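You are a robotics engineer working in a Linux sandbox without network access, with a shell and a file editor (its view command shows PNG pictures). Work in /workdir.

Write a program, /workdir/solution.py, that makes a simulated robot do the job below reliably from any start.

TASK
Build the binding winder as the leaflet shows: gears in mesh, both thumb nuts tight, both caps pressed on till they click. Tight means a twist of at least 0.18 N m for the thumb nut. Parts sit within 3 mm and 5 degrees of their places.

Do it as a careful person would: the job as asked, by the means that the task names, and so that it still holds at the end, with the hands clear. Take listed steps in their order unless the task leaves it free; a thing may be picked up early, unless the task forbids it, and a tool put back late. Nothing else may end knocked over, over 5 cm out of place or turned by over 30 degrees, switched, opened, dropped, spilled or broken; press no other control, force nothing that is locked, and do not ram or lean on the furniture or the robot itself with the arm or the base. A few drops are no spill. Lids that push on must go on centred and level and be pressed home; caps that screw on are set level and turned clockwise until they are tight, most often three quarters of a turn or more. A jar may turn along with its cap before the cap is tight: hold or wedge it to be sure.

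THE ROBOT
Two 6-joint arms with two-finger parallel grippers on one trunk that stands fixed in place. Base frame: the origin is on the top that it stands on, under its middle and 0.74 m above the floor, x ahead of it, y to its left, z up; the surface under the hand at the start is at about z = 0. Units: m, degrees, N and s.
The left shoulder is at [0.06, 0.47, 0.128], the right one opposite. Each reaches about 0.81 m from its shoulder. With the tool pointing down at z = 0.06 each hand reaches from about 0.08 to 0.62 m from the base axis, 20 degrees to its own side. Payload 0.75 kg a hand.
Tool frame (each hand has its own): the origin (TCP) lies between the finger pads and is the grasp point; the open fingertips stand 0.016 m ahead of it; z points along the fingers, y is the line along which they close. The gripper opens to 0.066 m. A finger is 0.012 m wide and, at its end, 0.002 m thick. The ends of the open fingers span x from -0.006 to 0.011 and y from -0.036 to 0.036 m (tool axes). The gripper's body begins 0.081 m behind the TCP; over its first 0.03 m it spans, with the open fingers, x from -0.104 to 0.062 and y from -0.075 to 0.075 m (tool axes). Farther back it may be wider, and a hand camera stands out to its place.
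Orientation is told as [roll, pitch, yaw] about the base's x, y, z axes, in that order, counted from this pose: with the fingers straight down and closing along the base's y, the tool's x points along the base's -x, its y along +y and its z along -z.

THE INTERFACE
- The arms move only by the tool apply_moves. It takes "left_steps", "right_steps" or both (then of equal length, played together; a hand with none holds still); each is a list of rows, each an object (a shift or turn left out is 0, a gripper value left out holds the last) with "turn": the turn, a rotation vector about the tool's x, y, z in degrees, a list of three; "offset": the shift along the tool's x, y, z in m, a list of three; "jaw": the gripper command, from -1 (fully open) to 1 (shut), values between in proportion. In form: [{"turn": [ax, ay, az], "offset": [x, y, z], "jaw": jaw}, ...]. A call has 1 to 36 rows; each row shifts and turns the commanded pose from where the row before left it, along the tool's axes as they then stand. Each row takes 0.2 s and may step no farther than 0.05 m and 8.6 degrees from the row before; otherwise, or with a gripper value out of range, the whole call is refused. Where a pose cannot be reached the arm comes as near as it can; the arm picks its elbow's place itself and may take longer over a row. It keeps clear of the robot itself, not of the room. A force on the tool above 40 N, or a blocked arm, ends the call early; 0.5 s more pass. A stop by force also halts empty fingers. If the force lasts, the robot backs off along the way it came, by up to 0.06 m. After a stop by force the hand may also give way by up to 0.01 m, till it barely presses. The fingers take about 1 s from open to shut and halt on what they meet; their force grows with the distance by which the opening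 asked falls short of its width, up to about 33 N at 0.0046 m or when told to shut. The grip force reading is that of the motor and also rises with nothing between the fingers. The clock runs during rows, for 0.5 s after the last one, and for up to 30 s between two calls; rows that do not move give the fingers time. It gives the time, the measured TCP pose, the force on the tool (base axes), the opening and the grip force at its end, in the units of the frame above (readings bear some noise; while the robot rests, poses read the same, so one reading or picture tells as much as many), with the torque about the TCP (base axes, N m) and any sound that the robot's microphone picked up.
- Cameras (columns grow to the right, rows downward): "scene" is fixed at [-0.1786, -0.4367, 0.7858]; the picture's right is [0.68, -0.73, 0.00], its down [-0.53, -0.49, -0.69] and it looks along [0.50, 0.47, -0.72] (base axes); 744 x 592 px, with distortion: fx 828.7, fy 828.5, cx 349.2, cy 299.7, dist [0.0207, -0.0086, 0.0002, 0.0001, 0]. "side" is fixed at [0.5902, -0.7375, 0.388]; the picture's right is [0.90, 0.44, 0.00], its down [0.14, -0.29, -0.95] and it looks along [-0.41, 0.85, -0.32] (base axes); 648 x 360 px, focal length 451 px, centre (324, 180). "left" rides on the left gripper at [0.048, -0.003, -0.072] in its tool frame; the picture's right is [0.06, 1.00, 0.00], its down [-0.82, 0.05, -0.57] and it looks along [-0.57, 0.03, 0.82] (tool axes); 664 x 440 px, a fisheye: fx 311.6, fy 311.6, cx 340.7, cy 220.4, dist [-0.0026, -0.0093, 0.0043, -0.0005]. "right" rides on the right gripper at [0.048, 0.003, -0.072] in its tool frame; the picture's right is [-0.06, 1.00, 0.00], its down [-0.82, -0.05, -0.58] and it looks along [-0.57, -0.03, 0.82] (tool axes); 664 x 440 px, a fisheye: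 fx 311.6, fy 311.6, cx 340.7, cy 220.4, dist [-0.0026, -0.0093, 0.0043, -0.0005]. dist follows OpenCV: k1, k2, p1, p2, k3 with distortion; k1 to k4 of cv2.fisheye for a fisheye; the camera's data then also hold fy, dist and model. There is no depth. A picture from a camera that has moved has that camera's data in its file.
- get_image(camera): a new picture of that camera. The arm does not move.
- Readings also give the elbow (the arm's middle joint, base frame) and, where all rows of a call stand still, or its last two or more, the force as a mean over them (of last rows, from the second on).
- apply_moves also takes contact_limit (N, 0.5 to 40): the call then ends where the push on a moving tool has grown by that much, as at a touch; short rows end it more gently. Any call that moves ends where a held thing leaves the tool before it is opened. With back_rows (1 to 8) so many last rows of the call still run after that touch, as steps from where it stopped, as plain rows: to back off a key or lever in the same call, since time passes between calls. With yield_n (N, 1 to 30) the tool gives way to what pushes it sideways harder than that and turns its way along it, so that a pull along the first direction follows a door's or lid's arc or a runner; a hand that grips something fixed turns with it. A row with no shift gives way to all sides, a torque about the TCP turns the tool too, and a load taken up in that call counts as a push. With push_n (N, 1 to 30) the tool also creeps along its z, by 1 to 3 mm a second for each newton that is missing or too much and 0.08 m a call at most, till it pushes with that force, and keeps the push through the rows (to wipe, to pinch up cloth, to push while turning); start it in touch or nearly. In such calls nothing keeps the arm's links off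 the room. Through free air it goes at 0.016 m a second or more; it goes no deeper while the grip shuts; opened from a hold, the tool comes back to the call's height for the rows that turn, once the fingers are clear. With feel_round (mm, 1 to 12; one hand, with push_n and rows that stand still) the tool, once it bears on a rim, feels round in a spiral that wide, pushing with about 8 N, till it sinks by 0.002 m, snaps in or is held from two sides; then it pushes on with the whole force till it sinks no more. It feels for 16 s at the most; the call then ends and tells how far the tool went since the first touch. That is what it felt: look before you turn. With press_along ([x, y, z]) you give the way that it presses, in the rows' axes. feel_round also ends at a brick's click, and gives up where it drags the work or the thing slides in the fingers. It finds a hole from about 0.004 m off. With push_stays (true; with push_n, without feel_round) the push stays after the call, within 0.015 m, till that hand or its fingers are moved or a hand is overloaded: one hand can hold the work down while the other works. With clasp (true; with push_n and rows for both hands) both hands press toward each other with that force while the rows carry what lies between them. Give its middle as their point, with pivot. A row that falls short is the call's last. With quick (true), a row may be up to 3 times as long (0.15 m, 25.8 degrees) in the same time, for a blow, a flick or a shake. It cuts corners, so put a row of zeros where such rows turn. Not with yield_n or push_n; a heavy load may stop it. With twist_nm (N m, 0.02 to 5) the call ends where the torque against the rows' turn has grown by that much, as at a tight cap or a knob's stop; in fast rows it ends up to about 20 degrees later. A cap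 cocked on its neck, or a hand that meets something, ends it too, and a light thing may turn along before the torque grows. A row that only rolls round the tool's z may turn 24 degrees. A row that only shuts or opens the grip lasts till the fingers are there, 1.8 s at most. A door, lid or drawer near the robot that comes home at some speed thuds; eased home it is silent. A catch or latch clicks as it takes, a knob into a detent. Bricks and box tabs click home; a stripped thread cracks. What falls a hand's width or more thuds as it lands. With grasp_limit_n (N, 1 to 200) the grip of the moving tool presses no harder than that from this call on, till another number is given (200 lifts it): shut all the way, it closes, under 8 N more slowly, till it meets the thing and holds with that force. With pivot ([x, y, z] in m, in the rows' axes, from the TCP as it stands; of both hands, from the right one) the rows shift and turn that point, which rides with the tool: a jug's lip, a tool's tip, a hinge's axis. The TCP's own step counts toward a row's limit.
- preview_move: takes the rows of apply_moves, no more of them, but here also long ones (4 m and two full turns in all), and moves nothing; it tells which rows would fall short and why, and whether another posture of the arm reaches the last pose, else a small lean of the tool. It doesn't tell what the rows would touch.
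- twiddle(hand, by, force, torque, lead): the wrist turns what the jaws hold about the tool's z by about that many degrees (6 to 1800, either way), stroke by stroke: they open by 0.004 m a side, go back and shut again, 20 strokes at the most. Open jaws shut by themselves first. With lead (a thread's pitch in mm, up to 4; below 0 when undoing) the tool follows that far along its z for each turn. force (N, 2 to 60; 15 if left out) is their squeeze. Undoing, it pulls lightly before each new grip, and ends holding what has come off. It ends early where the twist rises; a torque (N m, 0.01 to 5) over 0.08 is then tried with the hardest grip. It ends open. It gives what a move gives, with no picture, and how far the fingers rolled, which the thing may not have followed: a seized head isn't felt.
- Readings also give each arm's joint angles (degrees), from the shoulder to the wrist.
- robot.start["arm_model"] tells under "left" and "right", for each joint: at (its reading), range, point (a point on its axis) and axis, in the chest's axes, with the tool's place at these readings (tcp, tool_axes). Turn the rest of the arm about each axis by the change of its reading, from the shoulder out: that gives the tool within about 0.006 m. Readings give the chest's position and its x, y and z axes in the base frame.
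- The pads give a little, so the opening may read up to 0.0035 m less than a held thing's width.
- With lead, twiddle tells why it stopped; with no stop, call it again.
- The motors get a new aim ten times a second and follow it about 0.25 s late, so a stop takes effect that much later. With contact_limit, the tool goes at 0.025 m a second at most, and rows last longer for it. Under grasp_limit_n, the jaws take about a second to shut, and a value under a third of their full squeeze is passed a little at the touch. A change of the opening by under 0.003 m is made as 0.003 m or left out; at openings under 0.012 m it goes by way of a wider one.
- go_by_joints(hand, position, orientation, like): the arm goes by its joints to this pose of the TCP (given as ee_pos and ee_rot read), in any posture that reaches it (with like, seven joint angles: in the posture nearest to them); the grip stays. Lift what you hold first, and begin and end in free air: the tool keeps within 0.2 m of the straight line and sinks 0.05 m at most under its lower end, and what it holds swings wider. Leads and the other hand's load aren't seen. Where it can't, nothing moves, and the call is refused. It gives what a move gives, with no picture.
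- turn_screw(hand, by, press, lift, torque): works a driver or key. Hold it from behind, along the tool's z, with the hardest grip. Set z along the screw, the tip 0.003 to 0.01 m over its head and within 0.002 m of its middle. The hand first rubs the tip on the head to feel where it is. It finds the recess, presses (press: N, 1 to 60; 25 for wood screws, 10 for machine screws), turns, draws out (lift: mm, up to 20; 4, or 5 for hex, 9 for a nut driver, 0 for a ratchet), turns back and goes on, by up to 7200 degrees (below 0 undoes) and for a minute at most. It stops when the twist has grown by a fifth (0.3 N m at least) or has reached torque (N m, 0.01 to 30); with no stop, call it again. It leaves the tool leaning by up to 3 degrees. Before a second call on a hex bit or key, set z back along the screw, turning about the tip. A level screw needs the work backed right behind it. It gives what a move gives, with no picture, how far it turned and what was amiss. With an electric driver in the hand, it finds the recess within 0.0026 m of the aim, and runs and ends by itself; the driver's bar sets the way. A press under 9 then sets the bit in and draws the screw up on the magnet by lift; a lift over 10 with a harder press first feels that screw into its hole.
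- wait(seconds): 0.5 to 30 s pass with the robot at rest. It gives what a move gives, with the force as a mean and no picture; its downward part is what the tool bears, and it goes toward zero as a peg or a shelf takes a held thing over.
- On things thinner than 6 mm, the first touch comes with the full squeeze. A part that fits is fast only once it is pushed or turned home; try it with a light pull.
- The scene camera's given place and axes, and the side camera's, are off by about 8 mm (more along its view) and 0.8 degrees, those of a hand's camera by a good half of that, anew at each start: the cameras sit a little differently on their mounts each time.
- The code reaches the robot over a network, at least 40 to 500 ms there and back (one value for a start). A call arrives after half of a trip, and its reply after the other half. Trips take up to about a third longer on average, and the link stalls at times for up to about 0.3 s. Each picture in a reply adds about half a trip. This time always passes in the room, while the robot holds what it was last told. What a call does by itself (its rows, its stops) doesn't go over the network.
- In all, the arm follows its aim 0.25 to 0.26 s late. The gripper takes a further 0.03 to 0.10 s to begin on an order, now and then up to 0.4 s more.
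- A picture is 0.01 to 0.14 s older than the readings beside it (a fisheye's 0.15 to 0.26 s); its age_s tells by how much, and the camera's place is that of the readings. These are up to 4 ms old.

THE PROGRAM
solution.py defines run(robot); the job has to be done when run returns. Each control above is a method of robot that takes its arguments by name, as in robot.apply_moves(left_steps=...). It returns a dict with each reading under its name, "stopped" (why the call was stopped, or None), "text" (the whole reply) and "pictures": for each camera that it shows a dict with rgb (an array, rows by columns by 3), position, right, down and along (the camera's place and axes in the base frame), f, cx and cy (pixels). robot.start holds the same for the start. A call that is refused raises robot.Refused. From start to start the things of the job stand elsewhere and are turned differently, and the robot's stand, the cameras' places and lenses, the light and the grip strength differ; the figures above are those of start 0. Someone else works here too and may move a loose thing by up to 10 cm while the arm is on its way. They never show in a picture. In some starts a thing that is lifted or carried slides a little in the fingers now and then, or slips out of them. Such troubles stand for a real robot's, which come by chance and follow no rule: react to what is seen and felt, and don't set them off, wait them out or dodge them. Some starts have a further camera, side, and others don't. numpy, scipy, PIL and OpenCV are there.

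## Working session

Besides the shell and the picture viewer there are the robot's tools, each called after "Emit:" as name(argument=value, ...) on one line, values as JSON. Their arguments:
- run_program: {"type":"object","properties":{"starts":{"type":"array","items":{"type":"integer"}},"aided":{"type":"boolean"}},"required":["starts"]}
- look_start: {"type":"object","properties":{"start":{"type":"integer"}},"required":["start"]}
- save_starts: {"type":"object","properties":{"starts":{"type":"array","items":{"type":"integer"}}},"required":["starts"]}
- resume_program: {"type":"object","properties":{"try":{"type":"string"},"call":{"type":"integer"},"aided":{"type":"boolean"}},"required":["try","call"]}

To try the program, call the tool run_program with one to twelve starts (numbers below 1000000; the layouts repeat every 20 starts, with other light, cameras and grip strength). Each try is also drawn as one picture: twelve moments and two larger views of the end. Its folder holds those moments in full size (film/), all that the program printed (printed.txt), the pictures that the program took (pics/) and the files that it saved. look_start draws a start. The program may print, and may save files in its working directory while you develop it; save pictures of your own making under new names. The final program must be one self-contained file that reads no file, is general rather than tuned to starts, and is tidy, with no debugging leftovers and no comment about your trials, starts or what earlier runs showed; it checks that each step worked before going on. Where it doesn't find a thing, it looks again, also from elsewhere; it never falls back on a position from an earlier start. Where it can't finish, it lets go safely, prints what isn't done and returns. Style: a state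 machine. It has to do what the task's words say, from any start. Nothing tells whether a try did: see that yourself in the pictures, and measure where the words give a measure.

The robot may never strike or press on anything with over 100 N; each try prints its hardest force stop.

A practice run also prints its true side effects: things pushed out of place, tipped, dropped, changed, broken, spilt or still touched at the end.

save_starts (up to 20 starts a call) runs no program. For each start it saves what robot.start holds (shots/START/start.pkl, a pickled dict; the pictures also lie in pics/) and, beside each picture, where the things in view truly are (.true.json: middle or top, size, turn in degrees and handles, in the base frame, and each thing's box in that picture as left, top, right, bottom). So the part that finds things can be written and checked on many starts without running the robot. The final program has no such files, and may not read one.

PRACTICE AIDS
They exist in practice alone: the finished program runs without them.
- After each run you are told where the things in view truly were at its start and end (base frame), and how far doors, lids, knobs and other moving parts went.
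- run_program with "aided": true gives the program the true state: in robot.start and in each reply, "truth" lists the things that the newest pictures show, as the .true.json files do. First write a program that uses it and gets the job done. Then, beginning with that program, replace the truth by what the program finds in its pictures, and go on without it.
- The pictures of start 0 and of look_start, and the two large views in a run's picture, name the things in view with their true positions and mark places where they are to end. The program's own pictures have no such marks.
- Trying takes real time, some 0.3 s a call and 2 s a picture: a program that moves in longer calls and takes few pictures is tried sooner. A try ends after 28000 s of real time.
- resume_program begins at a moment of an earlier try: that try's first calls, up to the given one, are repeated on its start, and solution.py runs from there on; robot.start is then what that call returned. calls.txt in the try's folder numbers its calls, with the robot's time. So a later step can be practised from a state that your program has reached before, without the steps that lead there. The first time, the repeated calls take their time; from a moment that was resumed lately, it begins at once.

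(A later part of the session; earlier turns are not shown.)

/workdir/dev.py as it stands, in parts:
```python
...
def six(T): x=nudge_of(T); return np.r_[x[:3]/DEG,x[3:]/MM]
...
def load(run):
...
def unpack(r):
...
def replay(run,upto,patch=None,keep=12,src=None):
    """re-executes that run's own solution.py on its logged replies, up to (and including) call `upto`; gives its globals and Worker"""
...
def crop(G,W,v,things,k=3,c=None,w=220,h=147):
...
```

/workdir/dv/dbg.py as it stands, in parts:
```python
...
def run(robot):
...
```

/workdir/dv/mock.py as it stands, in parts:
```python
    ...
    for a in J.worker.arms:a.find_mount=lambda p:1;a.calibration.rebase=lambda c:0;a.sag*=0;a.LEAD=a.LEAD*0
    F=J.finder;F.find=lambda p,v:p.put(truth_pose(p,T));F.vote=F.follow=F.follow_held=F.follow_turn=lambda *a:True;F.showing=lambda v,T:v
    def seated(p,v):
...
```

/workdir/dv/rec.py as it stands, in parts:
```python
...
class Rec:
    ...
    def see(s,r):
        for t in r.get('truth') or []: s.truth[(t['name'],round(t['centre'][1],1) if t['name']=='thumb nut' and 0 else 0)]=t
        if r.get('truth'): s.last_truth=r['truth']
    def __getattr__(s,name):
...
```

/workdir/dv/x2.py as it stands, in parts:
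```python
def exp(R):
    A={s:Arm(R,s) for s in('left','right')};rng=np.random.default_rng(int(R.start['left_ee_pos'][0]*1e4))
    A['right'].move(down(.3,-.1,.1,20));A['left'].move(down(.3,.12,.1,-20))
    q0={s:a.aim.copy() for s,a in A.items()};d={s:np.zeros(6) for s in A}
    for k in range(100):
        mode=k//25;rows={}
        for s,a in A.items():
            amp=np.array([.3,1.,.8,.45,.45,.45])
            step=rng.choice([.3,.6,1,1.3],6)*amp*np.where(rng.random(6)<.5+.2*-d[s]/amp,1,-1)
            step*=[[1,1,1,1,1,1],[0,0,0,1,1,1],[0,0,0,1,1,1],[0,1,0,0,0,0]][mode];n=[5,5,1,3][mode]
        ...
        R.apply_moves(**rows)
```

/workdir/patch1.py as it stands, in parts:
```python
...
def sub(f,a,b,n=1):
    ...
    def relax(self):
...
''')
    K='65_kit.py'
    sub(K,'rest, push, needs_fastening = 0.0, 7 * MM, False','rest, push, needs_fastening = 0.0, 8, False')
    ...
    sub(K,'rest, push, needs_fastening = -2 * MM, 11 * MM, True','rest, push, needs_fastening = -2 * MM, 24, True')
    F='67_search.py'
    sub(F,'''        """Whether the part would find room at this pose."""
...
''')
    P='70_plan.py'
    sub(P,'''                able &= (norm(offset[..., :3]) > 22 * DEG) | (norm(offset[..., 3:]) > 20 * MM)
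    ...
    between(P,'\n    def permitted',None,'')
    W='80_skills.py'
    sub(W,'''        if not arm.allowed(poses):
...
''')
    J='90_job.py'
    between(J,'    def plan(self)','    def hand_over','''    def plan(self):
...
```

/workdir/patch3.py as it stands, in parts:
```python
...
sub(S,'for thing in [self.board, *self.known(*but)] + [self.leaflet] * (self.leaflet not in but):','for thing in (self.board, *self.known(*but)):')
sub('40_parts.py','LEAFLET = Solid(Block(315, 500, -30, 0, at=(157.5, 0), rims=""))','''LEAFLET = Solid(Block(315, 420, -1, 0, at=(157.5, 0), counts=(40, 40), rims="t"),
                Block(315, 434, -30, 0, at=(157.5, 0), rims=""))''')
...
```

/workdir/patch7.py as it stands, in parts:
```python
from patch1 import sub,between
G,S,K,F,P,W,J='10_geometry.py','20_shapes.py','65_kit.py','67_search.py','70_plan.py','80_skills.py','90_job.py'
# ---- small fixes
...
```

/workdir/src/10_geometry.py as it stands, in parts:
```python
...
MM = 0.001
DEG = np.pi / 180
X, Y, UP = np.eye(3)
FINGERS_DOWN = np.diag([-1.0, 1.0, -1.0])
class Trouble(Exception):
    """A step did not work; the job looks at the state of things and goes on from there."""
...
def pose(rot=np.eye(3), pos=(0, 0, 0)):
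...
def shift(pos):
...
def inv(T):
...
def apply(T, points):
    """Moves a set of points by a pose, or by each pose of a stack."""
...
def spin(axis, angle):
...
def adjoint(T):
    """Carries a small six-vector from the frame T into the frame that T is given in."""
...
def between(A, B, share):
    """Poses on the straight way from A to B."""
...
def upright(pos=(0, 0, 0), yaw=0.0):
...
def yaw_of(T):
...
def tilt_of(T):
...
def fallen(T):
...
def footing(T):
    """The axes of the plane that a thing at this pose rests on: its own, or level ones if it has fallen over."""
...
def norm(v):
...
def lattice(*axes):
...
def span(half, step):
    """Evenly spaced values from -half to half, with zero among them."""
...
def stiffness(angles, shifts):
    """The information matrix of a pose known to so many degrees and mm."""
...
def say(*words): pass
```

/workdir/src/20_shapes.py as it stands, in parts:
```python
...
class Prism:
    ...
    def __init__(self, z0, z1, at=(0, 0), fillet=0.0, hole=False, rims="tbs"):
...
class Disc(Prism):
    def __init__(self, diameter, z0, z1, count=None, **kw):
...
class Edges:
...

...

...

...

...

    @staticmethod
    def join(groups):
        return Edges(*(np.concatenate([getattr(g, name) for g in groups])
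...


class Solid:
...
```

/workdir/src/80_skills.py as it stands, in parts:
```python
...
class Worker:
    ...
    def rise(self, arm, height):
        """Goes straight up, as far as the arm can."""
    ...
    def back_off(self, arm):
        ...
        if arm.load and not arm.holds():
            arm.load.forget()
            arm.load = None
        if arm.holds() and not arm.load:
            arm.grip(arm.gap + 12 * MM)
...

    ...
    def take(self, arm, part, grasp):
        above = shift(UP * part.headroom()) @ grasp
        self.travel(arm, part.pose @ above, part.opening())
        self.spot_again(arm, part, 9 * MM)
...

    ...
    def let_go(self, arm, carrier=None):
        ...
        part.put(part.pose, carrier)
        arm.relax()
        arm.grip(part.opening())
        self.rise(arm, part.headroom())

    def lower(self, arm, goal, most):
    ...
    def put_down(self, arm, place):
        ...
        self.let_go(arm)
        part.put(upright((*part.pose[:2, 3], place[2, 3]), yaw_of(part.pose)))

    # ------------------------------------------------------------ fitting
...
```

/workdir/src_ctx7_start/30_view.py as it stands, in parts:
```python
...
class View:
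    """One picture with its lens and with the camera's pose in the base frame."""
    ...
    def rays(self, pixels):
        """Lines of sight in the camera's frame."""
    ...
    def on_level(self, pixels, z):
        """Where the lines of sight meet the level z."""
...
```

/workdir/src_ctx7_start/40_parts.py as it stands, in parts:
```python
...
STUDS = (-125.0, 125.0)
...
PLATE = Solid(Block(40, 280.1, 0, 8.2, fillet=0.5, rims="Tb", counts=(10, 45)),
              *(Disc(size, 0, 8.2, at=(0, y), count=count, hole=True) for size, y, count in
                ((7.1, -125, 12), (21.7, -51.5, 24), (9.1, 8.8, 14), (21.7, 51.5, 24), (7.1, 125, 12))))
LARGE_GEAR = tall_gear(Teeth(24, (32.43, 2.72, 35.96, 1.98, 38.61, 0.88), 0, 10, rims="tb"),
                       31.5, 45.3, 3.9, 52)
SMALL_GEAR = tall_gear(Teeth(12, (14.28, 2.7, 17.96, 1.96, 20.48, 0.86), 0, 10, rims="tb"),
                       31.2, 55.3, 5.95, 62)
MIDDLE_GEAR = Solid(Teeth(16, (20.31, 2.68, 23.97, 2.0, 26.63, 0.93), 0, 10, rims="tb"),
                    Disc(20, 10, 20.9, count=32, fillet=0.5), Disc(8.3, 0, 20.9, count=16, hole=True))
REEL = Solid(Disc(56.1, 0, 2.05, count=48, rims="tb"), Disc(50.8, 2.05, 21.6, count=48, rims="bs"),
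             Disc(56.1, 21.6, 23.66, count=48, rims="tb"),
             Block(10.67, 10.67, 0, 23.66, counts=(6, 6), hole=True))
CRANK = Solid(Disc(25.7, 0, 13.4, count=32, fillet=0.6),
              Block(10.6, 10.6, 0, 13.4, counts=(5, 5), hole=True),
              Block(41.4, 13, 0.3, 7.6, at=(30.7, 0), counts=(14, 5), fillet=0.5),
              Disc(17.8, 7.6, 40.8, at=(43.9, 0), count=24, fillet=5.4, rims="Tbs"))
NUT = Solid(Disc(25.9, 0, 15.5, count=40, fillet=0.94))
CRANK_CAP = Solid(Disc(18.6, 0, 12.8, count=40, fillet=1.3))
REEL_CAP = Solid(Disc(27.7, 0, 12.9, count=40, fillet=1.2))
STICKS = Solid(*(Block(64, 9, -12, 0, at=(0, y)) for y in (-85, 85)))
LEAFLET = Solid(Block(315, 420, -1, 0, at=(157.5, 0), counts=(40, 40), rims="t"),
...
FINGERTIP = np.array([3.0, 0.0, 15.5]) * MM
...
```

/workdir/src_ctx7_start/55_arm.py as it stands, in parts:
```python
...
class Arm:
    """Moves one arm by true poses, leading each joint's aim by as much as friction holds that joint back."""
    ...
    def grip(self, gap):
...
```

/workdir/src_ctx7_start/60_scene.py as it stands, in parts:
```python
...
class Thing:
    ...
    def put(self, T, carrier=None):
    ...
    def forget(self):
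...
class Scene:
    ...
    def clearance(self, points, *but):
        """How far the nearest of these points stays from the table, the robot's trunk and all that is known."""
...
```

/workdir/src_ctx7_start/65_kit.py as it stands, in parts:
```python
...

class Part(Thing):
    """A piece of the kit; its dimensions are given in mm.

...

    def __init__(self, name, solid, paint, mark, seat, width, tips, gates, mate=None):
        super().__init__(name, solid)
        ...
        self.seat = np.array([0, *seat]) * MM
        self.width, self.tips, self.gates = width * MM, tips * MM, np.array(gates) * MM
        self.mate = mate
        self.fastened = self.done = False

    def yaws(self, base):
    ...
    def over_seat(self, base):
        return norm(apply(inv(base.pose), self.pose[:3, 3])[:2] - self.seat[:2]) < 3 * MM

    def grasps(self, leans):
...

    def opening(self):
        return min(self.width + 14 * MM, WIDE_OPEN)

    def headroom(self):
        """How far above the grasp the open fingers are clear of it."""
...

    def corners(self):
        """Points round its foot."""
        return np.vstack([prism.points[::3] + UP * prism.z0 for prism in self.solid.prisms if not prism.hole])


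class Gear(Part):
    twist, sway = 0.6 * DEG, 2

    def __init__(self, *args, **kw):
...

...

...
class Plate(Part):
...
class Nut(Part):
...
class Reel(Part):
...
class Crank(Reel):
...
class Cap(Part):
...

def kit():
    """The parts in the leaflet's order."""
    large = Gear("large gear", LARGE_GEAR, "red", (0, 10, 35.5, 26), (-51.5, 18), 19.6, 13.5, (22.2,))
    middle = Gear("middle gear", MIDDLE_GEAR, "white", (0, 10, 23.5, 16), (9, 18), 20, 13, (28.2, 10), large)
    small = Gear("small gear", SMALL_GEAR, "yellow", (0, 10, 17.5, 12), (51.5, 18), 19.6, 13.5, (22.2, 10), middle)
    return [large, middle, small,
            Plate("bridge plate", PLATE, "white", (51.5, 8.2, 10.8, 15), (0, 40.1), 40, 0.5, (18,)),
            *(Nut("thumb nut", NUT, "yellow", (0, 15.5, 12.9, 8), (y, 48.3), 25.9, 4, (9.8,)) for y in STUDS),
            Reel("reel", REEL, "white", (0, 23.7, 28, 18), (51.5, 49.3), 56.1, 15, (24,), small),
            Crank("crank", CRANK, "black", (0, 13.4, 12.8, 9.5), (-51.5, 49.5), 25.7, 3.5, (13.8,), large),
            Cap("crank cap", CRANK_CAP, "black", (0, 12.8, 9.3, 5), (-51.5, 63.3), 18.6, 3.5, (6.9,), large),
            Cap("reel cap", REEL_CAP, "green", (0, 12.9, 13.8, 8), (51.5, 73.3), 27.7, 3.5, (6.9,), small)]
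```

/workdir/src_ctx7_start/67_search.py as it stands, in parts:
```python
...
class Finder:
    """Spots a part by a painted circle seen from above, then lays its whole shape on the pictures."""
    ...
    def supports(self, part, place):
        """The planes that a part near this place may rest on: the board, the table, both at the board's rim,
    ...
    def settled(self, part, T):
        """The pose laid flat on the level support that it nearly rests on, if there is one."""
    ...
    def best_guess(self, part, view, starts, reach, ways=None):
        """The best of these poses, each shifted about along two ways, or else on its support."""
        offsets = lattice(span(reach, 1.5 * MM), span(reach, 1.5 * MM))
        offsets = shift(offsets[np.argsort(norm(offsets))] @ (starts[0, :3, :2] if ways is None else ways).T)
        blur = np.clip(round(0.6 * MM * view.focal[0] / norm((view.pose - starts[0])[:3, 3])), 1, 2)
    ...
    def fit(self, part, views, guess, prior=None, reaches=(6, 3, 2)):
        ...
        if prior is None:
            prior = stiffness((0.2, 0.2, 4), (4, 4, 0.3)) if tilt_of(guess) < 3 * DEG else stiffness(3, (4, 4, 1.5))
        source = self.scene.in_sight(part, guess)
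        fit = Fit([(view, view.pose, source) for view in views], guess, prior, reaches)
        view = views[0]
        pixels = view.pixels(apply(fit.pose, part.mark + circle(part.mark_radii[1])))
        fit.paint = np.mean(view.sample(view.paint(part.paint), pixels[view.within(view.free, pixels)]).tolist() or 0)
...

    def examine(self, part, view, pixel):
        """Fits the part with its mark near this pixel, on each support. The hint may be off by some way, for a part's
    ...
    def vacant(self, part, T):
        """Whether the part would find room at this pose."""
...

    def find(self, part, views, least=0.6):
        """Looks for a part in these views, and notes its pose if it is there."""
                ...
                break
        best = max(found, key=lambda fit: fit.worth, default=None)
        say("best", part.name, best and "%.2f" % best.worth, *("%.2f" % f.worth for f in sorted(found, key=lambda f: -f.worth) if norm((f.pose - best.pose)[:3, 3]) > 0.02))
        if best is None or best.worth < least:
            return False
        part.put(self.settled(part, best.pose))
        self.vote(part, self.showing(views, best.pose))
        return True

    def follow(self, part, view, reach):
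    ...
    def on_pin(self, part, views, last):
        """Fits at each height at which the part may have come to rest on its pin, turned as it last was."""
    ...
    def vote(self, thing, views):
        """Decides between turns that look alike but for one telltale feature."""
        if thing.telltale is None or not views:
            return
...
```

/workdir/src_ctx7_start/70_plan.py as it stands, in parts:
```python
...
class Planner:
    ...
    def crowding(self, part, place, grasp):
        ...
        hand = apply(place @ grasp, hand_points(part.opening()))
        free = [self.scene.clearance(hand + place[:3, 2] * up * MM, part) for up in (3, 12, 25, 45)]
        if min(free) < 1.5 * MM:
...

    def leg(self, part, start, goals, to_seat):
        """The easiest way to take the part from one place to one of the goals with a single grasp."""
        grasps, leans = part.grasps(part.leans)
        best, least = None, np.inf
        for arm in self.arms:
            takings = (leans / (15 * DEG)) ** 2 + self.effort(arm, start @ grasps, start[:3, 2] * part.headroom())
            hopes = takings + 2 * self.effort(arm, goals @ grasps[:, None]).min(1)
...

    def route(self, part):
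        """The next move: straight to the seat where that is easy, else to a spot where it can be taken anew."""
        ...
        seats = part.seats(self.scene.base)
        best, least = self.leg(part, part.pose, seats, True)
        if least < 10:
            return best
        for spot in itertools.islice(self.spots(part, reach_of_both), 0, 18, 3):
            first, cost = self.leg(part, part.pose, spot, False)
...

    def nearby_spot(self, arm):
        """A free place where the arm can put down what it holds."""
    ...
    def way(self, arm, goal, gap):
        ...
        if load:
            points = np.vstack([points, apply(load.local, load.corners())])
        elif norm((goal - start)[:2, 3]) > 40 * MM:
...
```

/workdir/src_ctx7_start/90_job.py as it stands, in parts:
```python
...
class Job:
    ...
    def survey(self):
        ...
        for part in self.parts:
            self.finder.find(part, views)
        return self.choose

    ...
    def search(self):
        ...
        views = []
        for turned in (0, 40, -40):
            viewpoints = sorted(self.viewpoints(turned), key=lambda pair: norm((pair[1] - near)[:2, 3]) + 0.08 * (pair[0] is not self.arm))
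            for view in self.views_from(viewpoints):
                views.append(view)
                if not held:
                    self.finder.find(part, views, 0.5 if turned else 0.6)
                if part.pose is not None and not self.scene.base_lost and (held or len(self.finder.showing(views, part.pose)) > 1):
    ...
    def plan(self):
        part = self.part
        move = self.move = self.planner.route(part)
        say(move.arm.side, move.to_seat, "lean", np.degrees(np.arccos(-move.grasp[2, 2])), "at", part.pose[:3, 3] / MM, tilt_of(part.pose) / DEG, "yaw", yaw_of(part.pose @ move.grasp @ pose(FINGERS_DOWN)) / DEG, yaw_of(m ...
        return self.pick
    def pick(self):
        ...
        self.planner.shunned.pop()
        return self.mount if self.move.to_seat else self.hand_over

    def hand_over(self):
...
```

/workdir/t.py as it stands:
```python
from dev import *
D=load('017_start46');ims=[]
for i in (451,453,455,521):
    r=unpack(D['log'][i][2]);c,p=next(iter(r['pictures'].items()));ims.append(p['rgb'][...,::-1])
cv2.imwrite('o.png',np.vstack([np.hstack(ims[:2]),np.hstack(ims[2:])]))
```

```bash
cd /workdir && cat > patch8.py <<'E'
from patch1 import sub,between
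G,S,T,K,F,P,W,J='10_geometry.py','20_shapes.py','40_parts.py','65_kit.py','67_search.py','70_plan.py','80_skills.py','90_job.py'
sub(T,'''NUT = Solid(Disc(25.9, 0, 15.5, count=40, fillet=0.94))
CRANK_CAP = Solid(Disc(18.6, 0, 12.8, count=40, fillet=1.3))
REEL_CAP = Solid(Disc(27.7, 0, 12.9, count=40, fillet=1.2))
''','''NUT = Solid(Disc(25.9, 0, 15.5, count=40, fillet=0.94), Disc(6.2, 0, 10, count=12, hole=True, rims="b"))
CRANK_CAP = Solid(Disc(18.6, 0, 12.8, count=40, fillet=1.3), Disc(4.2, 0, 8, count=12, hole=True, rims="b"))
REEL_CAP = Solid(Disc(27.7, 0, 12.9, count=40, fillet=1.2), Disc(6.2, 0, 8, count=12, hole=True, rims="b"))
''')
# ---- kit
sub(K,'''class Part(Thing):''','''class Tumble(typing.NamedTuple):
    """How a part can fall over, in degrees and mm: the tilts at which it then lies, the yaws towards which it can tip,
    the point at which the fingers take it to turn it back, and its width there."""
    tilts: tuple = ()
    ways: tuple = range(0, 360, 30)
    grip: tuple = (0, 0, 0)
    width: float = 0.0


class Part(Thing):''')
sub(K,'''    def __init__(self, name, solid, paint, mark, seat, width, tips, gates, mate=None):''','''    def __init__(self, name, solid, paint, mark, seat, width, tips, gates, mate=None, tumble=Tumble()):''')
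sub(K,'''        self.width, self.tips, self.gates = width * MM, tips * MM, np.array(gates) * MM
        self.mate = mate
        self.fastened = self.done = False
''','''        self.girth, self.tips, self.gates = width * MM, tips * MM, np.array(gates) * MM
        self.mate, self.tumble = mate, tumble
        self.fastened = self.done = self.dropped = False

    @property
    def width(self):
        return self.tumble.width * MM if fallen(self.pose) else self.girth
''')
sub(K,'''        return norm(apply(inv(base.pose), self.pose[:3, 3])[:2] - self.seat[:2]) < 3 * MM
''','''        return not fallen(self.pose) and norm(apply(inv(base.pose), self.pose[:3, 3])[:2] - self.seat[:2]) < 3 * MM
''')
sub(K,'''    def opening(self):''','''    def pivots(self):
        """Frames about whose y axes it tips over; the fingers close along them to turn it back."""
        return upright(np.array(self.tumble.grip) * MM, np.array(self.tumble.ways) * DEG)

    def lying(self, pivot, tilt):
        """Its pose on level ground at the origin when it is tipped about a pivot."""
        T = spin(Y, tilt) @ inv(pivot)
        return shift(-UP * apply(T, self.solid.rims)[:, 2].min()) @ T

    def lies(self):
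        return [self.lying(pivot, tilt * DEG) for tilt in self.tumble.tilts for pivot in self.pivots()[:2]]

    @staticmethod
    def pivot_grasps(pivot, tilt):
        """Poses of the tool that point about down when the part is tipped by this much, and how far each leans then."""
        yaw, lean = lattice((0, 180), span(30, 5)).T * DEG
        return pivot @ spin(Y, lean - tilt) @ spin(UP, yaw) @ pose(FINGERS_DOWN) @ shift(UP * MM - FINGERTIP), lean

    def opening(self):''')
between(K,'''
    def corners(self):''','''

class Gear(Part):''','')
between(K,'def kit():',None,'''def kit():
    """The parts in the leaflet's order."""
    def puck(solid):
        return Tumble((90, 180), grip=(0, 0, solid.height / MM / 2), width=2 * solid.reach / MM)
    large = Gear("large gear", LARGE_GEAR, "red", (0, 10, 35.5, 26), (-51.5, 18), 19.6, 13.5, (22.2,))
    middle = Gear("middle gear", MIDDLE_GEAR, "white", (0, 10, 23.5, 16), (9, 18), 20, 13, (28.2, 10), large,
                  Tumble((90, 180), np.arange(11.25, 360, 45), (0, 0, 5), 52.5))
    small = Gear("small gear", SMALL_GEAR, "yellow", (0, 10, 17.5, 12), (51.5, 18), 19.6, 13.5, (22.2, 10), middle,
                 Tumble((107.5,), range(15, 360, 30), (0, 0, 21), 19.6))
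    return [large, middle, small,
            Plate("bridge plate", PLATE, "white", (51.5, 8.2, 10.8, 15), (0, 40.1), 40, 0.5, (18,)),
            *(Nut("thumb nut", NUT, "yellow", (0, 15.5, 12.9, 8), (y, 48.3), 25.9, 4, (9.8,), None, puck(NUT))
              for y in STUDS),
            Reel("reel", REEL, "white", (0, 23.7, 28, 18), (51.5, 49.3), 56.1, 15, (24,), small,
                 Tumble((90,), grip=(0, 0, 11.8), width=53.5)),
            Crank("crank", CRANK, "black", (0, 13.4, 12.8, 9.5), (-51.5, 49.5), 25.7, 3.5, (13.8,), large,
                  Tumble((90,), (85, -85), (43.9, 0, 22), 17.8)),
            Cap("crank cap", CRANK_CAP, "black", (0, 12.8, 9.3, 5), (-51.5, 63.3), 18.6, 3.5, (6.9,), large, puck(CRANK_CAP)),
            Cap("reel cap", REEL_CAP, "green", (0, 12.9, 13.8, 8), (51.5, 73.3), 27.7, 3.5, (6.9,), small, puck(REEL_CAP))]
''')
# ---- finder
sub(F,'''(starts[0, :3, :2] if ways is None else ways).T)''','''(footing(starts[0])[:, :2] if ways is None else ways).T)''')
sub(F,'''            prior = stiffness((0.2, 0.2, 4), (4, 4, 0.3)) if tilt_of(guess) < 3 * DEG else stiffness(3, (4, 4, 1.5))
''','''            prior = stiffness((0.2, 0.2, 4), (4, 4, 0.3)) if tilt_of(guess) < 3 * DEG else stiffness(3, (4, 4, 1.5))
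        if fallen(guess) and not part.carrier:
            level = adjoint(pose(guess[:3, :3]))
            prior = level.T @ stiffness((1, 1, 6), (4, 4, 0.4)) @ level
''')
between(F,'''    def examine(self''','''    @staticmethod
    def showing''','''    def examine(self, part, view, pixel, lie):
        """Fits the part with its mark near this pixel, lying this way on each support. The hint may be off by some way,
        for a part's side can pass for its top."""
        yaws = np.arange(0, 360, 15) * DEG if fallen(lie) else np.array(part.trial_yaws)
        reach = 12 * MM if fallen(lie) or len(yaws) <= 3 else 3 * MM
        mark = apply(lie, part.mark)
        for plane in self.supports(part, view.on_level(pixel, mark[2] + 9 * MM)):
            if fallen(lie) and tilt_of(plane) > DEG:
                continue
            camera = inv(plane) @ view.pose
            ray = camera[:3, :3] @ view.rays(pixel)
            spot = camera[:3, 3] + ray * (mark[2] - camera[2, 3]) / ray[2]
            starts = plane @ upright(spot, yaws) @ shift(-mark) @ lie
            yield self.fit(part, [view], self.best_guess(part, view, starts, reach))

''')
between(F,'''    def find(self''','''        best = max(found''','''    def find(self, part, views, fresh, least=0.6):
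        """Looks for a part in the fresh ones of these views, and notes its pose if all that show the place bear it out."""
        hints = [(score, pixel, view) for view in fresh for score, pixel in self.hints(part, view)]
        lies = [np.eye(4)] + part.lies() * part.dropped
        found, of_seat = [], self.showing(views, self.scene.base.pose @ shift(part.seat))
        if part.last_seen is not None and of_seat:
            found = [fit for fit in self.on_pin(part, of_seat, part.last_seen) if fit.paint > 0.4 and fit.worth > 0.55]
        if part.pose is not None and self.showing(views, part.pose):
            found.append(self.fit(part, self.showing(views, part.pose), part.pose))
        for _, pixel, view in sorted(hints, key=lambda hint: -hint[0])[:12]:
            fits = [fit for lie in lies for fit in self.examine(part, view, np.array(pixel), lie)
                    if fit.share > 0.55 and fit.paint > 0.5 and fit.shown > 0.5 and self.vacant(part, fit.pose)]
            for fit in sorted(fits, key=lambda fit: -fit.worth)[:3]:
                others = [other for other in self.showing(views, fit.pose) if other is not view]
                found.append(self.fit(part, [view] + others, fit.pose))
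                say("  candidate", fit.pose[:3, 3] / MM, tilt_of(fit.pose) / DEG, "%.2f %.2f" % (fit.share, found[-1].worth), len(others))
            if sum(fit.worth > 0.65 for fit in found) > 2:
                break
''')
sub(F,'''        if best is None or best.worth < least:
            return False
        part.put(self.settled(part, best.pose))
        self.vote(part, self.showing(views, best.pose))
        return True
''','''        if best is None or best.worth < least:
            part.put(None)
        else:
            part.put(self.settled(part, best.pose))
            self.vote(part, self.showing(views, best.pose))
''')
sub(F,'''        if thing.telltale is None or not views:''','''        if thing.telltale is None or not views or fallen(thing.pose):''')
# ---- planner
sub(P,'''hand + place[:3, 2] * up * MM''','''hand + footing(place)[:, 2] * up * MM''')
sub(P,'''    def leg(self, part, start, goals, to_seat):
        """The easiest way to take the part from one place to one of the goals with a single grasp."""
        grasps, leans = part.grasps(part.leans)
''','''    def leg(self, part, start, goals, to_seat, choices=None):
        """The easiest way to take the part from one place to one of the goals with a single grasp."""
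        grasps, leans = choices or part.grasps(part.leans)
''')
sub(P,'''start[:3, 2] * part.headroom())''','''footing(start)[:, 2] * part.headroom())''')
between(P,'''    def route(self''','''        best, least = self.leg(part, part.pose, seats''','''    def handy_spots(self, part):
        """A few free spots that both arms reach well."""
        def reach_of_both(places):
            return np.max([norm((places - arm.chain.points[1])[:, :2]) for arm in self.arms], 0)
        return itertools.islice(self.spots(part, reach_of_both), 0, 18, 3)

    def route(self, part):
        """The next move: straight to the seat where that is easy, else to a spot where it can be taken anew."""
        seats = part.seats(self.scene.base)
''')
sub(P,'''        for spot in itertools.islice(self.spots(part, reach_of_both), 0, 18, 3):''','''        for spot in self.handy_spots(part):''')
sub(P,'''    def nearby_spot(self''','''    def righting(self, part):
        """A move that sets a fallen part down so that it drops onto its foot, or onto its side if it lies on its head.
        Where the hand has no room for that, one that brings it to a free spot as it lies."""
        tilt, slopes = tilt_of(part.pose), (part.pose @ part.pivots())[:, 2, :2]
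        pivots = part.pivots()[slopes[:, 0] + np.abs(slopes[:, 1]) < np.min(slopes[:, 0] + np.abs(slopes[:, 1])) + 0.15]
        nearby = itertools.islice(self.spots(part, lambda places: norm(places - part.pose[:3, 3])), 0, 12, 4)
        spots = [*nearby, *self.handy_spots(part)]
        for turned, places in ((90 * DEG if tilt > 140 * DEG else 22 * DEG, spots), (tilt, spots[3:])):
            legs = [self.leg(part, part.pose, spot @ part.lying(pivot, turned), False,
                             part.pivot_grasps(pivot, (tilt + turned) / 2)) for spot in places for pivot in pivots]
            move, cost = min(legs, key=lambda leg: leg[1], default=(None, np.inf))
            say("righting", tilt / DEG, turned / DEG, cost, len(pivots))
            if cost < 60:
                return move
        raise Trouble(f"found no way to set the {part.name} upright")

    def nearby_spot(self''')
sub(P,'''apply(load.local, load.corners())''','''apply(load.local, load.solid.rims)''')
# ---- skills
sub(W,'''            arm.load.forget()
''','''            arm.load.forget()
            arm.load.dropped = True
''')
sub(W,'''        above = shift(UP * part.headroom()) @ grasp
''','''        above = shift(footing(part.pose)[:, 2] @ part.pose[:3, :3] * part.headroom()) @ grasp
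''')
sub(W,'''        arm.relax()
        arm.grip(part.opening())
        self.rise(arm, part.headroom())
''','''        arm.relax()
        arm.grip(arm.gap + 15 * MM)
        self.rise(arm, part.headroom())
''')
sub(W,'''        part.put(upright((*part.pose[:2, 3], place[2, 3]), yaw_of(part.pose)))
''','''        if tilt_of(place) < DEG:
            part.put(upright((*part.pose[:2, 3], place[2, 3]), yaw_of(part.pose)))
''')
# ---- job
sub(J,'''self.finder.find(part, views)
''','''self.finder.find(part, views, views)
''')
sub(J,'''self.finder.find(part, views, 0.5 if turned else 0.6)''','''self.finder.find(part, views, [view], 0.5 if turned else 0.6)''')
sub(J,'''        for turned in (0, 40, -40):
''','''        for turned in (0, 40, -40):
            part.dropped |= turned != 0
''')
sub(J,'''        move = self.move = self.planner.route(part)
''','''        move = self.move = self.planner.righting(part) if fallen(part.pose) else self.planner.route(part)
''')
sub(J,'''        return self.mount if self.move.to_seat else self.hand_over
''','''        return self.mount if self.move.to_seat else self.turn_over if fallen(self.part.pose) else self.hand_over

    def turn_over(self):
        self.worker.put_down(self.arm, self.move.goal)
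        return self.search
''')
E
python3 patch8.py && ./build.sh dv/rec.py dv/dbg.py && sed -i 's/F.find=lambda p,v:p.put/F.find=lambda p,*v:p.put/' dv/mock.py && cp dv/mock.py t.py && time python3 t.py "range(4)"
```

```text
2286 solution.py
The winder is built.
0 r0 l25 l15 l10 r0 l0 l0 r0 r0 l0 clock 750 calls 372 cpu 4
The winder is built.
1 r15 l15 l0 l0 r0 l0 l0 r15 r15 l0 clock 750 calls 372 cpu 4
The winder is built.
2 r0 l25 l15 l10 r0 l0 l0 r0 r0 l0 clock 752 calls 373 cpu 4
The winder is built.
3 r0 l0 l0 l10 r0 l0 l0 r15 r0 l0 clock 751 calls 370 cpu 4
real	0m16.179s
user	0m16.245s
sys	0m0.070s
```

```bash
cd /workdir && cat >> dev.py <<'E'

def snapshot(run,upto,ids,name):
    "saves the scene's poses and some views of a replayed run, for use with newer code"
    G,J,views,D=replay(run,upto,keep=40)
    S=J.scene;poses=[t.pose for t in [S.board]+S.things]
    V={i:dict(pic=D['log'][i][2],pose=v.pose,free=v.free,cast=v.cast,oriented=v.oriented) for i,v in views.items() if ids is None or i in ids}
    pickle.dump((poses,V),open(name,'wb'))
def restore(name):
    poses,V=pickle.load(open(name,'rb'));parts=kit();S=Scene(parts);S.mapped=True
    for t,T in zip([S.board]+S.things,poses):t.put(T)
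    views={}
    for i,d in V.items():
        v=View(next(iter(unpack(d['pic'])['pictures'].values())));v.pose,v.free,v.cast,v.oriented=d['pose'],d['free'],d['cast'],d['oriented'];views[i]=v
    return S,parts,views
def say(*w): print(' '.join(('%.1f'%x if isinstance(x,float) else str(np.round(x,1)) if isinstance(x,np.ndarray) else str(x)) for x in w))
E
cat > t.py <<'E'
from dev import *
snapshot('017_start46',470,range(449,471),'snap46.pkl')
E
time python3 t.py | tail -3
cat > t.py <<'E'
from dev import *
S,parts,views=restore('snap46.pkl');F=Finder(S);p=parts[7];p.dropped=True;vs=[]
ims=[]
for i,v in views.items():
    t0=time.time();vs.append(v);print(i,[(round(float(s),2),np.round(v.on_level(np.array(px),.022)*1000)[:2]) for s,px in F.hints(p,v)])
    F.find(p,vs,[v]);print(' ',p.pose is not None and six(p.pose),'%.1fs'%(time.time()-t0))
    if len(vs)>4:break
for v in vs[:3]:ims.append(crop(None,None,v,[(p,(255,0,255))],3,p.pose[:3,3],150,110))
cv2.imwrite('o.png',np.hstack(ims))
E
python3 t.py
```

```text
pick: the small gear is not where it was
mount: the right hand was stopped: stopped in row 10 (right hand): the held thing left the tool; the commanded pose is now the measured one
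451 [(0.39, array([ 481., -167.])), (0.36, array([ 517., -143.])), (0.36, array([ 519., -169.])), (0.34, array([517., -91.]))]
  candidate [ 500.1 -168.9   24.8] 89.2 0.61 0.48 0
  candidate [ 499.7 -169.2   24.8] 89.5 0.57 0.54 0
  candidate [ 510.9 -144.6   12.7] 22.2 0.60 0.49 0
  candidate [ 498.3 -152.3   24.8] 90.4 0.59 0.59 0
  candidate [536.3 -92.3  24.8] 90.0 0.58 0.52 0
best crank 0.59 0.52
  False 5.4s
453 [(0.52, array([ 499., -167.])), (0.47, array([ 461., -183.])), (0.41, array([ 479., -159.])), (0.36, array([ 519., -153.]))]
  candidate [ 490.7 -159.5   24.7] 90.3 0.90 0.85 1
  candidate [ 500.  -169.2   24.7] 90.2 0.64 0.58 1
  candidate [ 500.  -169.2   24.8] 90.1 0.65 0.58 1
best crank 0.85
  [ -34.79  103.99  -99.91  490.64 -159.29   24.95] 4.6s
455 [(0.56, array([385., -67.])), (0.45, array([ 507., -171.])), (0.39, array([ 507., -157.])), (0.39, array([287.,  45.]))]
  candidate [ 490.9 -159.8   24.8] 90.2 0.84 0.83 2
  candidate [ 499.1 -168.7   12. ] 0.0 0.57 0.44 2
  candidate [ 499.1 -170.1   24.8] 89.9 0.57 0.55 2
  candidate [ 490.8 -159.8   24.8] 90.2 0.85 0.83 2
  candidate [ 499.1 -170.2   24.8] 89.9 0.57 0.55 2
best crank 0.83
  [ -34.82  104.04  -99.89  490.58 -159.34   25.09] 2.7s
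457 [(0.35, array([ 111., -370.])), (0.35, array([ 157., -416.])), (0.34, array([  79., -402.])), (0.31, array([  53., -368.]))]
best crank 0.83
  [ -34.81  104.07  -99.84  490.57 -159.33   25.12] 2.0s
459 [(0.58, array([385., -67.])), (0.46, array([ 507., -129.])), (0.42, array([ 505., -105.])), (0.42, array([259., -77.]))]
  candidate [ 468.5 -120.8   36.2] 35.5 0.84 0.34 2
  candidate [397.1 -98.9  86.2] 35.1 0.67 0.21 2
  candidate [ 503.8 -133.4   24.9] 90.0 0.65 0.41 3
  candidate [463.6 -93.7  39.3] 35.7 0.82 0.39 2
  candidate [380.9 -81.4  95.3] 33.1 0.61 0.31 2
best crank 0.83 0.41 0.39 0.34 0.31 0.21
  [ -34.81  104.07  -99.85  490.57 -159.33   25.12] 3.5s
real	1m50.071s
user	1m49.233s
sys	0m0.712s
```

```bash
cd /workdir && python3 - <<'E'
from patch1 import sub
F='67_search.py'
sub(F,'''        mark = apply(lie, part.mark)
''','''        mark = apply(lie, part.mark * (1, 1, 0.5 if fallen(lie) else 1))
''')
E
cat > dv/righttest.py <<'E'
from dev import *
S,parts,views=restore('snap46.pkl');D=load('006');st=unpack(D['log'][0][2])
class R:start=st
arms=[Arm(R,s) for s in('left','right')];P=Planner(S,arms);rng=np.random.default_rng(1);LOG=[]
def say(*w):LOG.append(w)
import dev;dev.say=say
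for k in eval(sys.argv[1]):
    p=parts[k];was=(p.pose,p.carrier)
    for lie in p.lies()[::2]:
        out=[];t0=time.time()
        while len(out)<14:
            T=upright((rng.uniform(.2,.5),rng.uniform(-.25,.35),.012),rng.uniform(0,6.3))@lie
            if S.clearance(apply(T,p.solid.rims),p)<-.001:continue
            p.put(T);s=''
            for step in range(3):
                LOG.clear()
                try:m=P.righting(p)
                except Trouble:s+='X';break
                direct=len(LOG)==1;s+=('%s%.0f'%(m.arm.side[0],LOG[-1][3]) if direct else '>')
                if direct:break
                p.put(m.goal)
            out.append(s)
        print(p.name,'%.0f'%(tilt_of(lie)/DEG),' '.join(out),'%.1fs'%((time.time()-t0)/14),flush=True)
    p.put(*was)
E
cp dv/righttest.py t.py; python3 t.py "[7,4,8,9,2,6,1]"
```

```text
crank 90 l1 r1 l2 r1 l1 r0 l7 l2 l1 r1 r1 l1 r1 l1 0.4s
thumb nut 90 r1 r2 l5 l1 l2 r1 X r1 r37 l2 >l1 r1 r1 l1 0.6s
thumb nut 180 r2 l2 r2 r2 r2 l2 l4 r2 r2 l4 l2 l2 l2 r2 8.4s
crank cap 90 r1 >r2 l5 X r2 >>l3 l1 l2 >>l3 r3 r0 r0 X r6 1.0s
crank cap 180 r2 X l3 l2 r5 r3 r1 l4 r2 r3 r1 l3 l8 r3 9.6s
reel cap 90 r7 l1 l4 l1 r0 l1 r0 >r1 r37 r1 l1 r0 l0 r0 0.6s
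reel cap 180 r2 r1 r2 l4 r2 l4 r1 l2 >r2 r3 r2 l2 l2 r3 10.3s
small gear 107 l2 l2 l0 r3 l1 l35 l37 l1 r15 l37 l1 l1 l3 l0 0.7s
reel 90 l1 l0 l0 l5 r7 l1 r1 r1 l1 r1 r0 l0 l5 l1 0.5s
middle gear 90 l0 r1 l1 l1 l1 l0 l7 l1 r0 r1 r1 l0 l1 r1 0.5s
middle gear 180 l1 l2 r1 r0 r2 r0 l1 l6 r0 r1 l2 r0 l1 l2 4.3s
```

```bash
cd /workdir && sed -i 's/ways: tuple = range(0, 360, 30)/ways: tuple = range(0, 360, 45)/' src/65_kit.py && cat > dv/tip.py <<'E'
class Test(Job):
    def choose(s):
        s.setbacks=0;s.planner.shunned=[]
        if not hasattr(s,'todo'):
            n=int(abs(s.robot.start['left_ee_pos'][0])*1e4)
            s.todo=[(7,[(n%2,78)]),(4,[(0,76),(0,160)]),(8,[(0,76),(0,160)]),(2,[(0,85)]),(9,[(0,78),(0,160)]),(6,[(0,82)]),(1,[(0,90),(0,172)]),(7,[(1-n%2,78)])]
            k=n%4*2;s.todo=s.todo[k:]+s.todo[:k]
            s.scene.sticks.put(s.parts[3].pose)
        if not s.todo:return None
        k,s.tips=s.todo.pop(0);s.part=s.parts[k];s.rounds=0
        return s.tip if s.part.pose is not None else s.choose
    def resume(s):
        p=s.part;T=[t for t in s.robot.last_truth if p.name in t['name']] if hasattr(s.robot,'last_truth') else []
        say('FOUND',p.name,p.pose[:3,3]/MM,tilt_of(p.pose)/DEG,'truth',[(np.round(np.array(t['centre'])*1000).tolist(),t['tilt']) for t in T])
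        s.rounds+=1
        if s.rounds>7:return s.choose
        return s.tip if s.tips else s.plan if fallen(p.pose) else s.choose
    def tip(s):
        p=s.part;k,to=s.tips.pop(0);P=s.planner;tilt=tilt_of(p.pose)*fallen(p.pose);pivots=p.pivots()
        if fallen(p.pose): pivots=pivots[[np.argmin((p.pose@pivots)[:,2,0])]]
        elif isinstance(p,Crank): pivots=pivots[[k]]
        girth,p.girth=p.girth,p.tumble.width*MM
        try:
            spots=list(P.handy_spots(p))[int(s.scene.random.integers(4)):][:2]
            s.move,c=min((P.leg(p,p.pose,spot[s.scene.random.permutation(12)[:5]]@p.lying(v,to*DEG),False,p.pivot_grasps(v,(tilt+to*DEG)/2)) for spot in spots for v in pivots),key=lambda l:l[1])
            say('TIP',p.name,to,c)
            if s.move is None:return s.choose
            s.arm=s.move.arm;s.worker.take(s.arm,p,s.move.grasp)
        finally:p.girth=girth
        p.dropped=True
        return s.turn_over
def exp(R): Test(R).run()
E
./build.sh dv/rec.py dv/dbg.py dv/tip.py
```

```text
2318 solution.py
```

Emit:
run_program(starts=[0,2,6], aided=true)

```text
start 0: the program ran to its end; ended at 1398 s after 493 calls; force stops 0; side effects: none; picture: runs/018_start0/film.png
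truly, at the start (base frame, m): large gear middle [0.214, -0.177, 0.038], turned 16.0 degrees; small gear middle [0.15, -0.028, 0.031], turned -98.0 degrees; middle gear middle [0.181, 0.042, 0.02], turned 102.0 degrees; bridge plate middle [0.445, 0.05, 0.028], turned -90.0 degrees; crank middle [0.36, -0.305, 0.032], turned -117.0 degrees; binding reel middle [0.367, 0.302, 0.024], turned -153.0 degrees; thumb nut middle [0.499, 0.248, 0.02], turned 1.0 degrees; thumb nut middle [0.358, -0.137, 0.02], turned 152.0 degrees; crank cap middle [0.461, -0.119, 0.019], turned 110.0 degrees; reel cap middle [0.371, 0.231, 0.019], turned -102.0 degrees; winder base middle [0.305, 0.05, 0.041], turned -90.0 degrees; grey project board middle [0.35, 0.05, 0.012], turned -90.0 degrees; turned star flag middle [0.395, -0.394, 0.001], its own corners [[0.422, -0.432, 0.001], [0.42, -0.356, 0.001], [0.322, -0.394, 0.0], [0.322, -0.394, 0.0]], 100% lying open; turned holly flag middle [0.267, -0.396, 0.001], its own corners [[0.291, -0.435, 0.001], [0.294, -0.36, 0.001], [0.193, -0.393, 0.0], [0.193, -0.393, 0.0]], 100% lying open; turned deer flag middle [0.394, -0.505, 0.001], its own corners [[0.42, -0.543, 0.001], [0.42, -0.467, 0.001], [0.32, -0.505, 0.001], [0.32, -0.505, 0.001]], 100% lying open; winder leaflet middle [0.629, 0.033, 0.133], turned -91.0 degrees
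truly, at the end (base frame, m): large gear middle [0.214, -0.177, 0.038], turned 16.0 degrees; small gear middle [0.093, 0.044, 0.031], turned -95.0 degrees; middle gear middle [0.307, -0.188, 0.023], turned 151.0 degrees; bridge plate middle [0.445, 0.05, 0.028], turned -90.0 degrees; crank middle [0.396, -0.223, 0.032], turned -61.0 degrees; binding reel middle [0.395, 0.23, 0.024], turned -28.0 degrees; thumb nut middle [0.326, -0.249, 0.02], turned -19.0 degrees; thumb nut middle [0.358, -0.137, 0.02], turned 152.0 degrees; crank cap middle [0.291, -0.131, 0.019], turned -9.0 degrees; reel cap middle [0.41, -0.159, 0.019], turned 108.0 degrees; turned star flag middle [0.395, -0.394, 0.001], its own corners [[0.422, -0.432, 0.001], [0.42, -0.356, 0.001], [0.322, -0.394, 0.0], [0.322, -0.394, 0.0]], 100% lying open; grey project board middle [0.35, 0.05, 0.012], turned -90.0 degrees; winder base middle [0.305, 0.05, 0.041], turned -90.0 degrees; turned holly flag middle [0.267, -0.396, 0.001], its own corners [[0.291, -0.435, 0.001], [0.294, -0.36, 0.001], [0.193, -0.393, 0.0], [0.193, -0.393, 0.0]], 100% lying open; turned deer flag middle [0.394, -0.505, 0.001], its own corners [[0.42, -0.543, 0.001], [0.42, -0.467, 0.001], [0.32, -0.505, 0.001], [0.32, -0.505, 0.001]], 100% lying open; winder leaflet middle [0.629, 0.033, 0.133], turned -91.0 degrees
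tip: the crank is not where it was
turn_over: the right hand was stopped: stopped in row 19 (right hand): the held thing left the tool; the commanded pose is now the measured one
tip: the small gear is not where it was
calls {'apply_moves': (342, 1566), 'get_image': (145, 265), 'wait': (6, 7)} cpu 210

start 2: the program ran to its end; ended at 1201 s after 443 calls; force stops 0; side effects: none; picture: runs/018_start2/film.png
truly, at the start (base frame, m): large gear middle [0.278, -0.224, 0.038], turned -80.0 degrees; small gear middle [0.21, 0.418, 0.043], turned 127.0 degrees; middle gear middle [0.171, 0.327, 0.018], turned 175.0 degrees; bridge plate middle [0.445, 0.05, 0.028], turned -90.0 degrees; crank middle [0.379, -0.31, 0.032], turned -146.0 degrees; binding reel middle [0.346, 0.314, 0.024], turned 21.0 degrees; thumb nut middle [0.396, 0.183, 0.02], turned 164.0 degrees; thumb nut middle [0.405, -0.145, 0.02], turned 167.0 degrees; crank cap middle [0.497, -0.136, 0.019], turned 1.0 degrees; reel cap middle [0.467, 0.264, 0.019], turned -105.0 degrees; winder base middle [0.305, 0.05, 0.041], turned -90.0 degrees; grey project board middle [0.35, 0.05, 0.012], turned -90.0 degrees; winder leaflet middle [0.625, 0.05, 0.133], turned -90.0 degrees; turned star flag middle [0.395, -0.394, 0.001], its own corners [[0.422, -0.432, 0.001], [0.421, -0.356, 0.001], [0.322, -0.394, 0.0], [0.322, -0.394, 0.0]], 100% lying open; turned holly flag middle [0.267, -0.396, 0.001], its own corners [[0.291, -0.435, 0.001], [0.294, -0.36, 0.001], [0.194, -0.393, 0.0], [0.194, -0.393, 0.0]], 100% lying open
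truly, at the end (base frame, m): large gear middle [0.278, -0.224, 0.038], turned -80.0 degrees; small gear middle [0.247, 0.252, 0.043], turned 75.0 degrees; middle gear middle [0.171, 0.327, 0.018], turned 175.0 degrees; bridge plate middle [0.445, 0.05, 0.028], turned -90.0 degrees; crank middle [0.43, -0.209, 0.032], turned -61.0 degrees; binding reel middle [0.38, 0.289, 0.024], turned 150.0 degrees; thumb nut middle [0.396, 0.183, 0.02], turned 164.0 degrees; thumb nut middle [0.468, -0.191, 0.02], turned -176.0 degrees; crank cap middle [0.381, -0.1, 0.019], turned -165.0 degrees; reel cap middle [0.322, -0.159, 0.019], turned 15.0 degrees; grey project board middle [0.35, 0.05, 0.012], turned -90.0 degrees; winder base middle [0.305, 0.05, 0.041], turned -90.0 degrees; winder leaflet middle [0.625, 0.05, 0.133], turned -90.0 degrees; turned star flag middle [0.395, -0.394, 0.001], its own corners [[0.422, -0.432, 0.001], [0.421, -0.356, 0.001], [0.322, -0.394, 0.0], [0.322, -0.394, 0.0]], 100% lying open; turned holly flag middle [0.267, -0.396, 0.001], its own corners [[0.291, -0.435, 0.001], [0.294, -0.36, 0.001], [0.194, -0.393, 0.0], [0.194, -0.393, 0.0]], 100% lying open; turned deer flag middle [0.394, -0.505, 0.001], its own corners [[0.42, -0.543, 0.001], [0.42, -0.467, 0.001], [0.32, -0.505, 0.001], [0.32, -0.505, 0.001]], 100% lying open
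plan: found no way to set the crank upright
calls {'apply_moves': (312, 1360), 'get_image': (129, 235), 'wait': (2, 7)} cpu 171

start 6: the program ran to its end; ended at 1419 s after 523 calls; force stops 0; side effects: none; picture: runs/018_start6/film.png
truly, at the start (base frame, m): large gear middle [0.158, -0.085, 0.033], turned 108.0 degrees; small gear middle [0.302, 0.386, 0.043], turned 117.0 degrees; middle gear middle [0.151, 0.142, 0.011], turned -106.0 degrees; bridge plate middle [0.445, 0.05, 0.028], turned -90.0 degrees; crank middle [0.412, -0.197, 0.032], turned -143.0 degrees; binding reel middle [0.406, 0.282, 0.024], turned 115.0 degrees; thumb nut middle [0.322, 0.226, 0.02], turned 0.0 degrees; thumb nut middle [0.39, -0.125, 0.02], turned -155.0 degrees; crank cap middle [0.384, -0.068, 0.019], turned 62.0 degrees; reel cap middle [0.39, 0.071, 0.019], turned -109.0 degrees; winder base middle [0.305, 0.05, 0.041], turned -90.0 degrees; grey project board middle [0.35, 0.05, 0.012], turned -90.0 degrees; winder leaflet middle [0.627, 0.031, 0.133], turned -89.0 degrees; turned star flag middle [0.395, -0.394, 0.001], its own corners [[0.422, -0.432, 0.001], [0.42, -0.356, 0.001], [0.322, -0.394, 0.0], [0.322, -0.394, 0.0]], 100% lying open; turned holly flag middle [0.267, -0.396, 0.001], its own corners [[0.291, -0.435, 0.001], [0.294, -0.36, 0.001], [0.193, -0.393, 0.0], [0.193, -0.393, 0.0]], 100% lying open; turned deer flag middle [0.394, -0.505, 0.001], its own corners [[0.42, -0.543, 0.001], [0.42, -0.467, 0.001], [0.32, -0.505, 0.001], [0.32, -0.505, 0.001]], 100% lying open
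truly, at the end (base frame, m): large gear middle [0.158, -0.085, 0.033], turned 108.0 degrees; small gear middle [0.235, 0.222, 0.043], turned 75.0 degrees; middle gear middle [0.233, -0.217, 0.023], turned -8.0 degrees; bridge plate middle [0.443, 0.05, 0.028], turned -88.0 degrees; crank middle [0.429, -0.292, 0.032], turned -50.0 degrees; binding reel middle [0.337, 0.261, 0.024], turned 95.0 degrees; thumb nut middle [0.276, -0.158, 0.02], turned 113.0 degrees; thumb nut middle [0.39, -0.125, 0.02], turned -155.0 degrees; crank cap middle [0.322, -0.191, 0.019], turned -166.0 degrees; reel cap middle [0.47, -0.158, 0.019], turned 120.0 degrees; turned star flag middle [0.395, -0.394, 0.001], its own corners [[0.422, -0.432, 0.001], [0.42, -0.356, 0.001], [0.322, -0.394, 0.0], [0.322, -0.394, 0.0]], 100% lying open; turned holly flag middle [0.267, -0.396, 0.001], its own corners [[0.291, -0.435, 0.001], [0.294, -0.36, 0.001], [0.193, -0.393, 0.0], [0.193, -0.393, 0.0]], 100% lying open; turned deer flag middle [0.394, -0.505, 0.001], its own corners [[0.42, -0.543, 0.001], [0.42, -0.467, 0.001], [0.32, -0.505, 0.001], [0.32, -0.505, 0.001]], 100% lying open; turned forest flag middle [0.259, -0.521, 0.001], its own corners [[0.272, -0.565, 0.001], [0.295, -0.493, 0.001], [0.189, -0.5, 0.0], [0.189, -0.5, 0.0]], 100% lying open; grey project board middle [0.35, 0.05, 0.012], turned -90.0 degrees; winder base middle [0.305, 0.05, 0.041], turned -90.0 degrees
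tip: the crank is not where it was
calls {'apply_moves': (370, 1655), 'get_image': (151, 273), 'wait': (2, 3)} cpu 214
```

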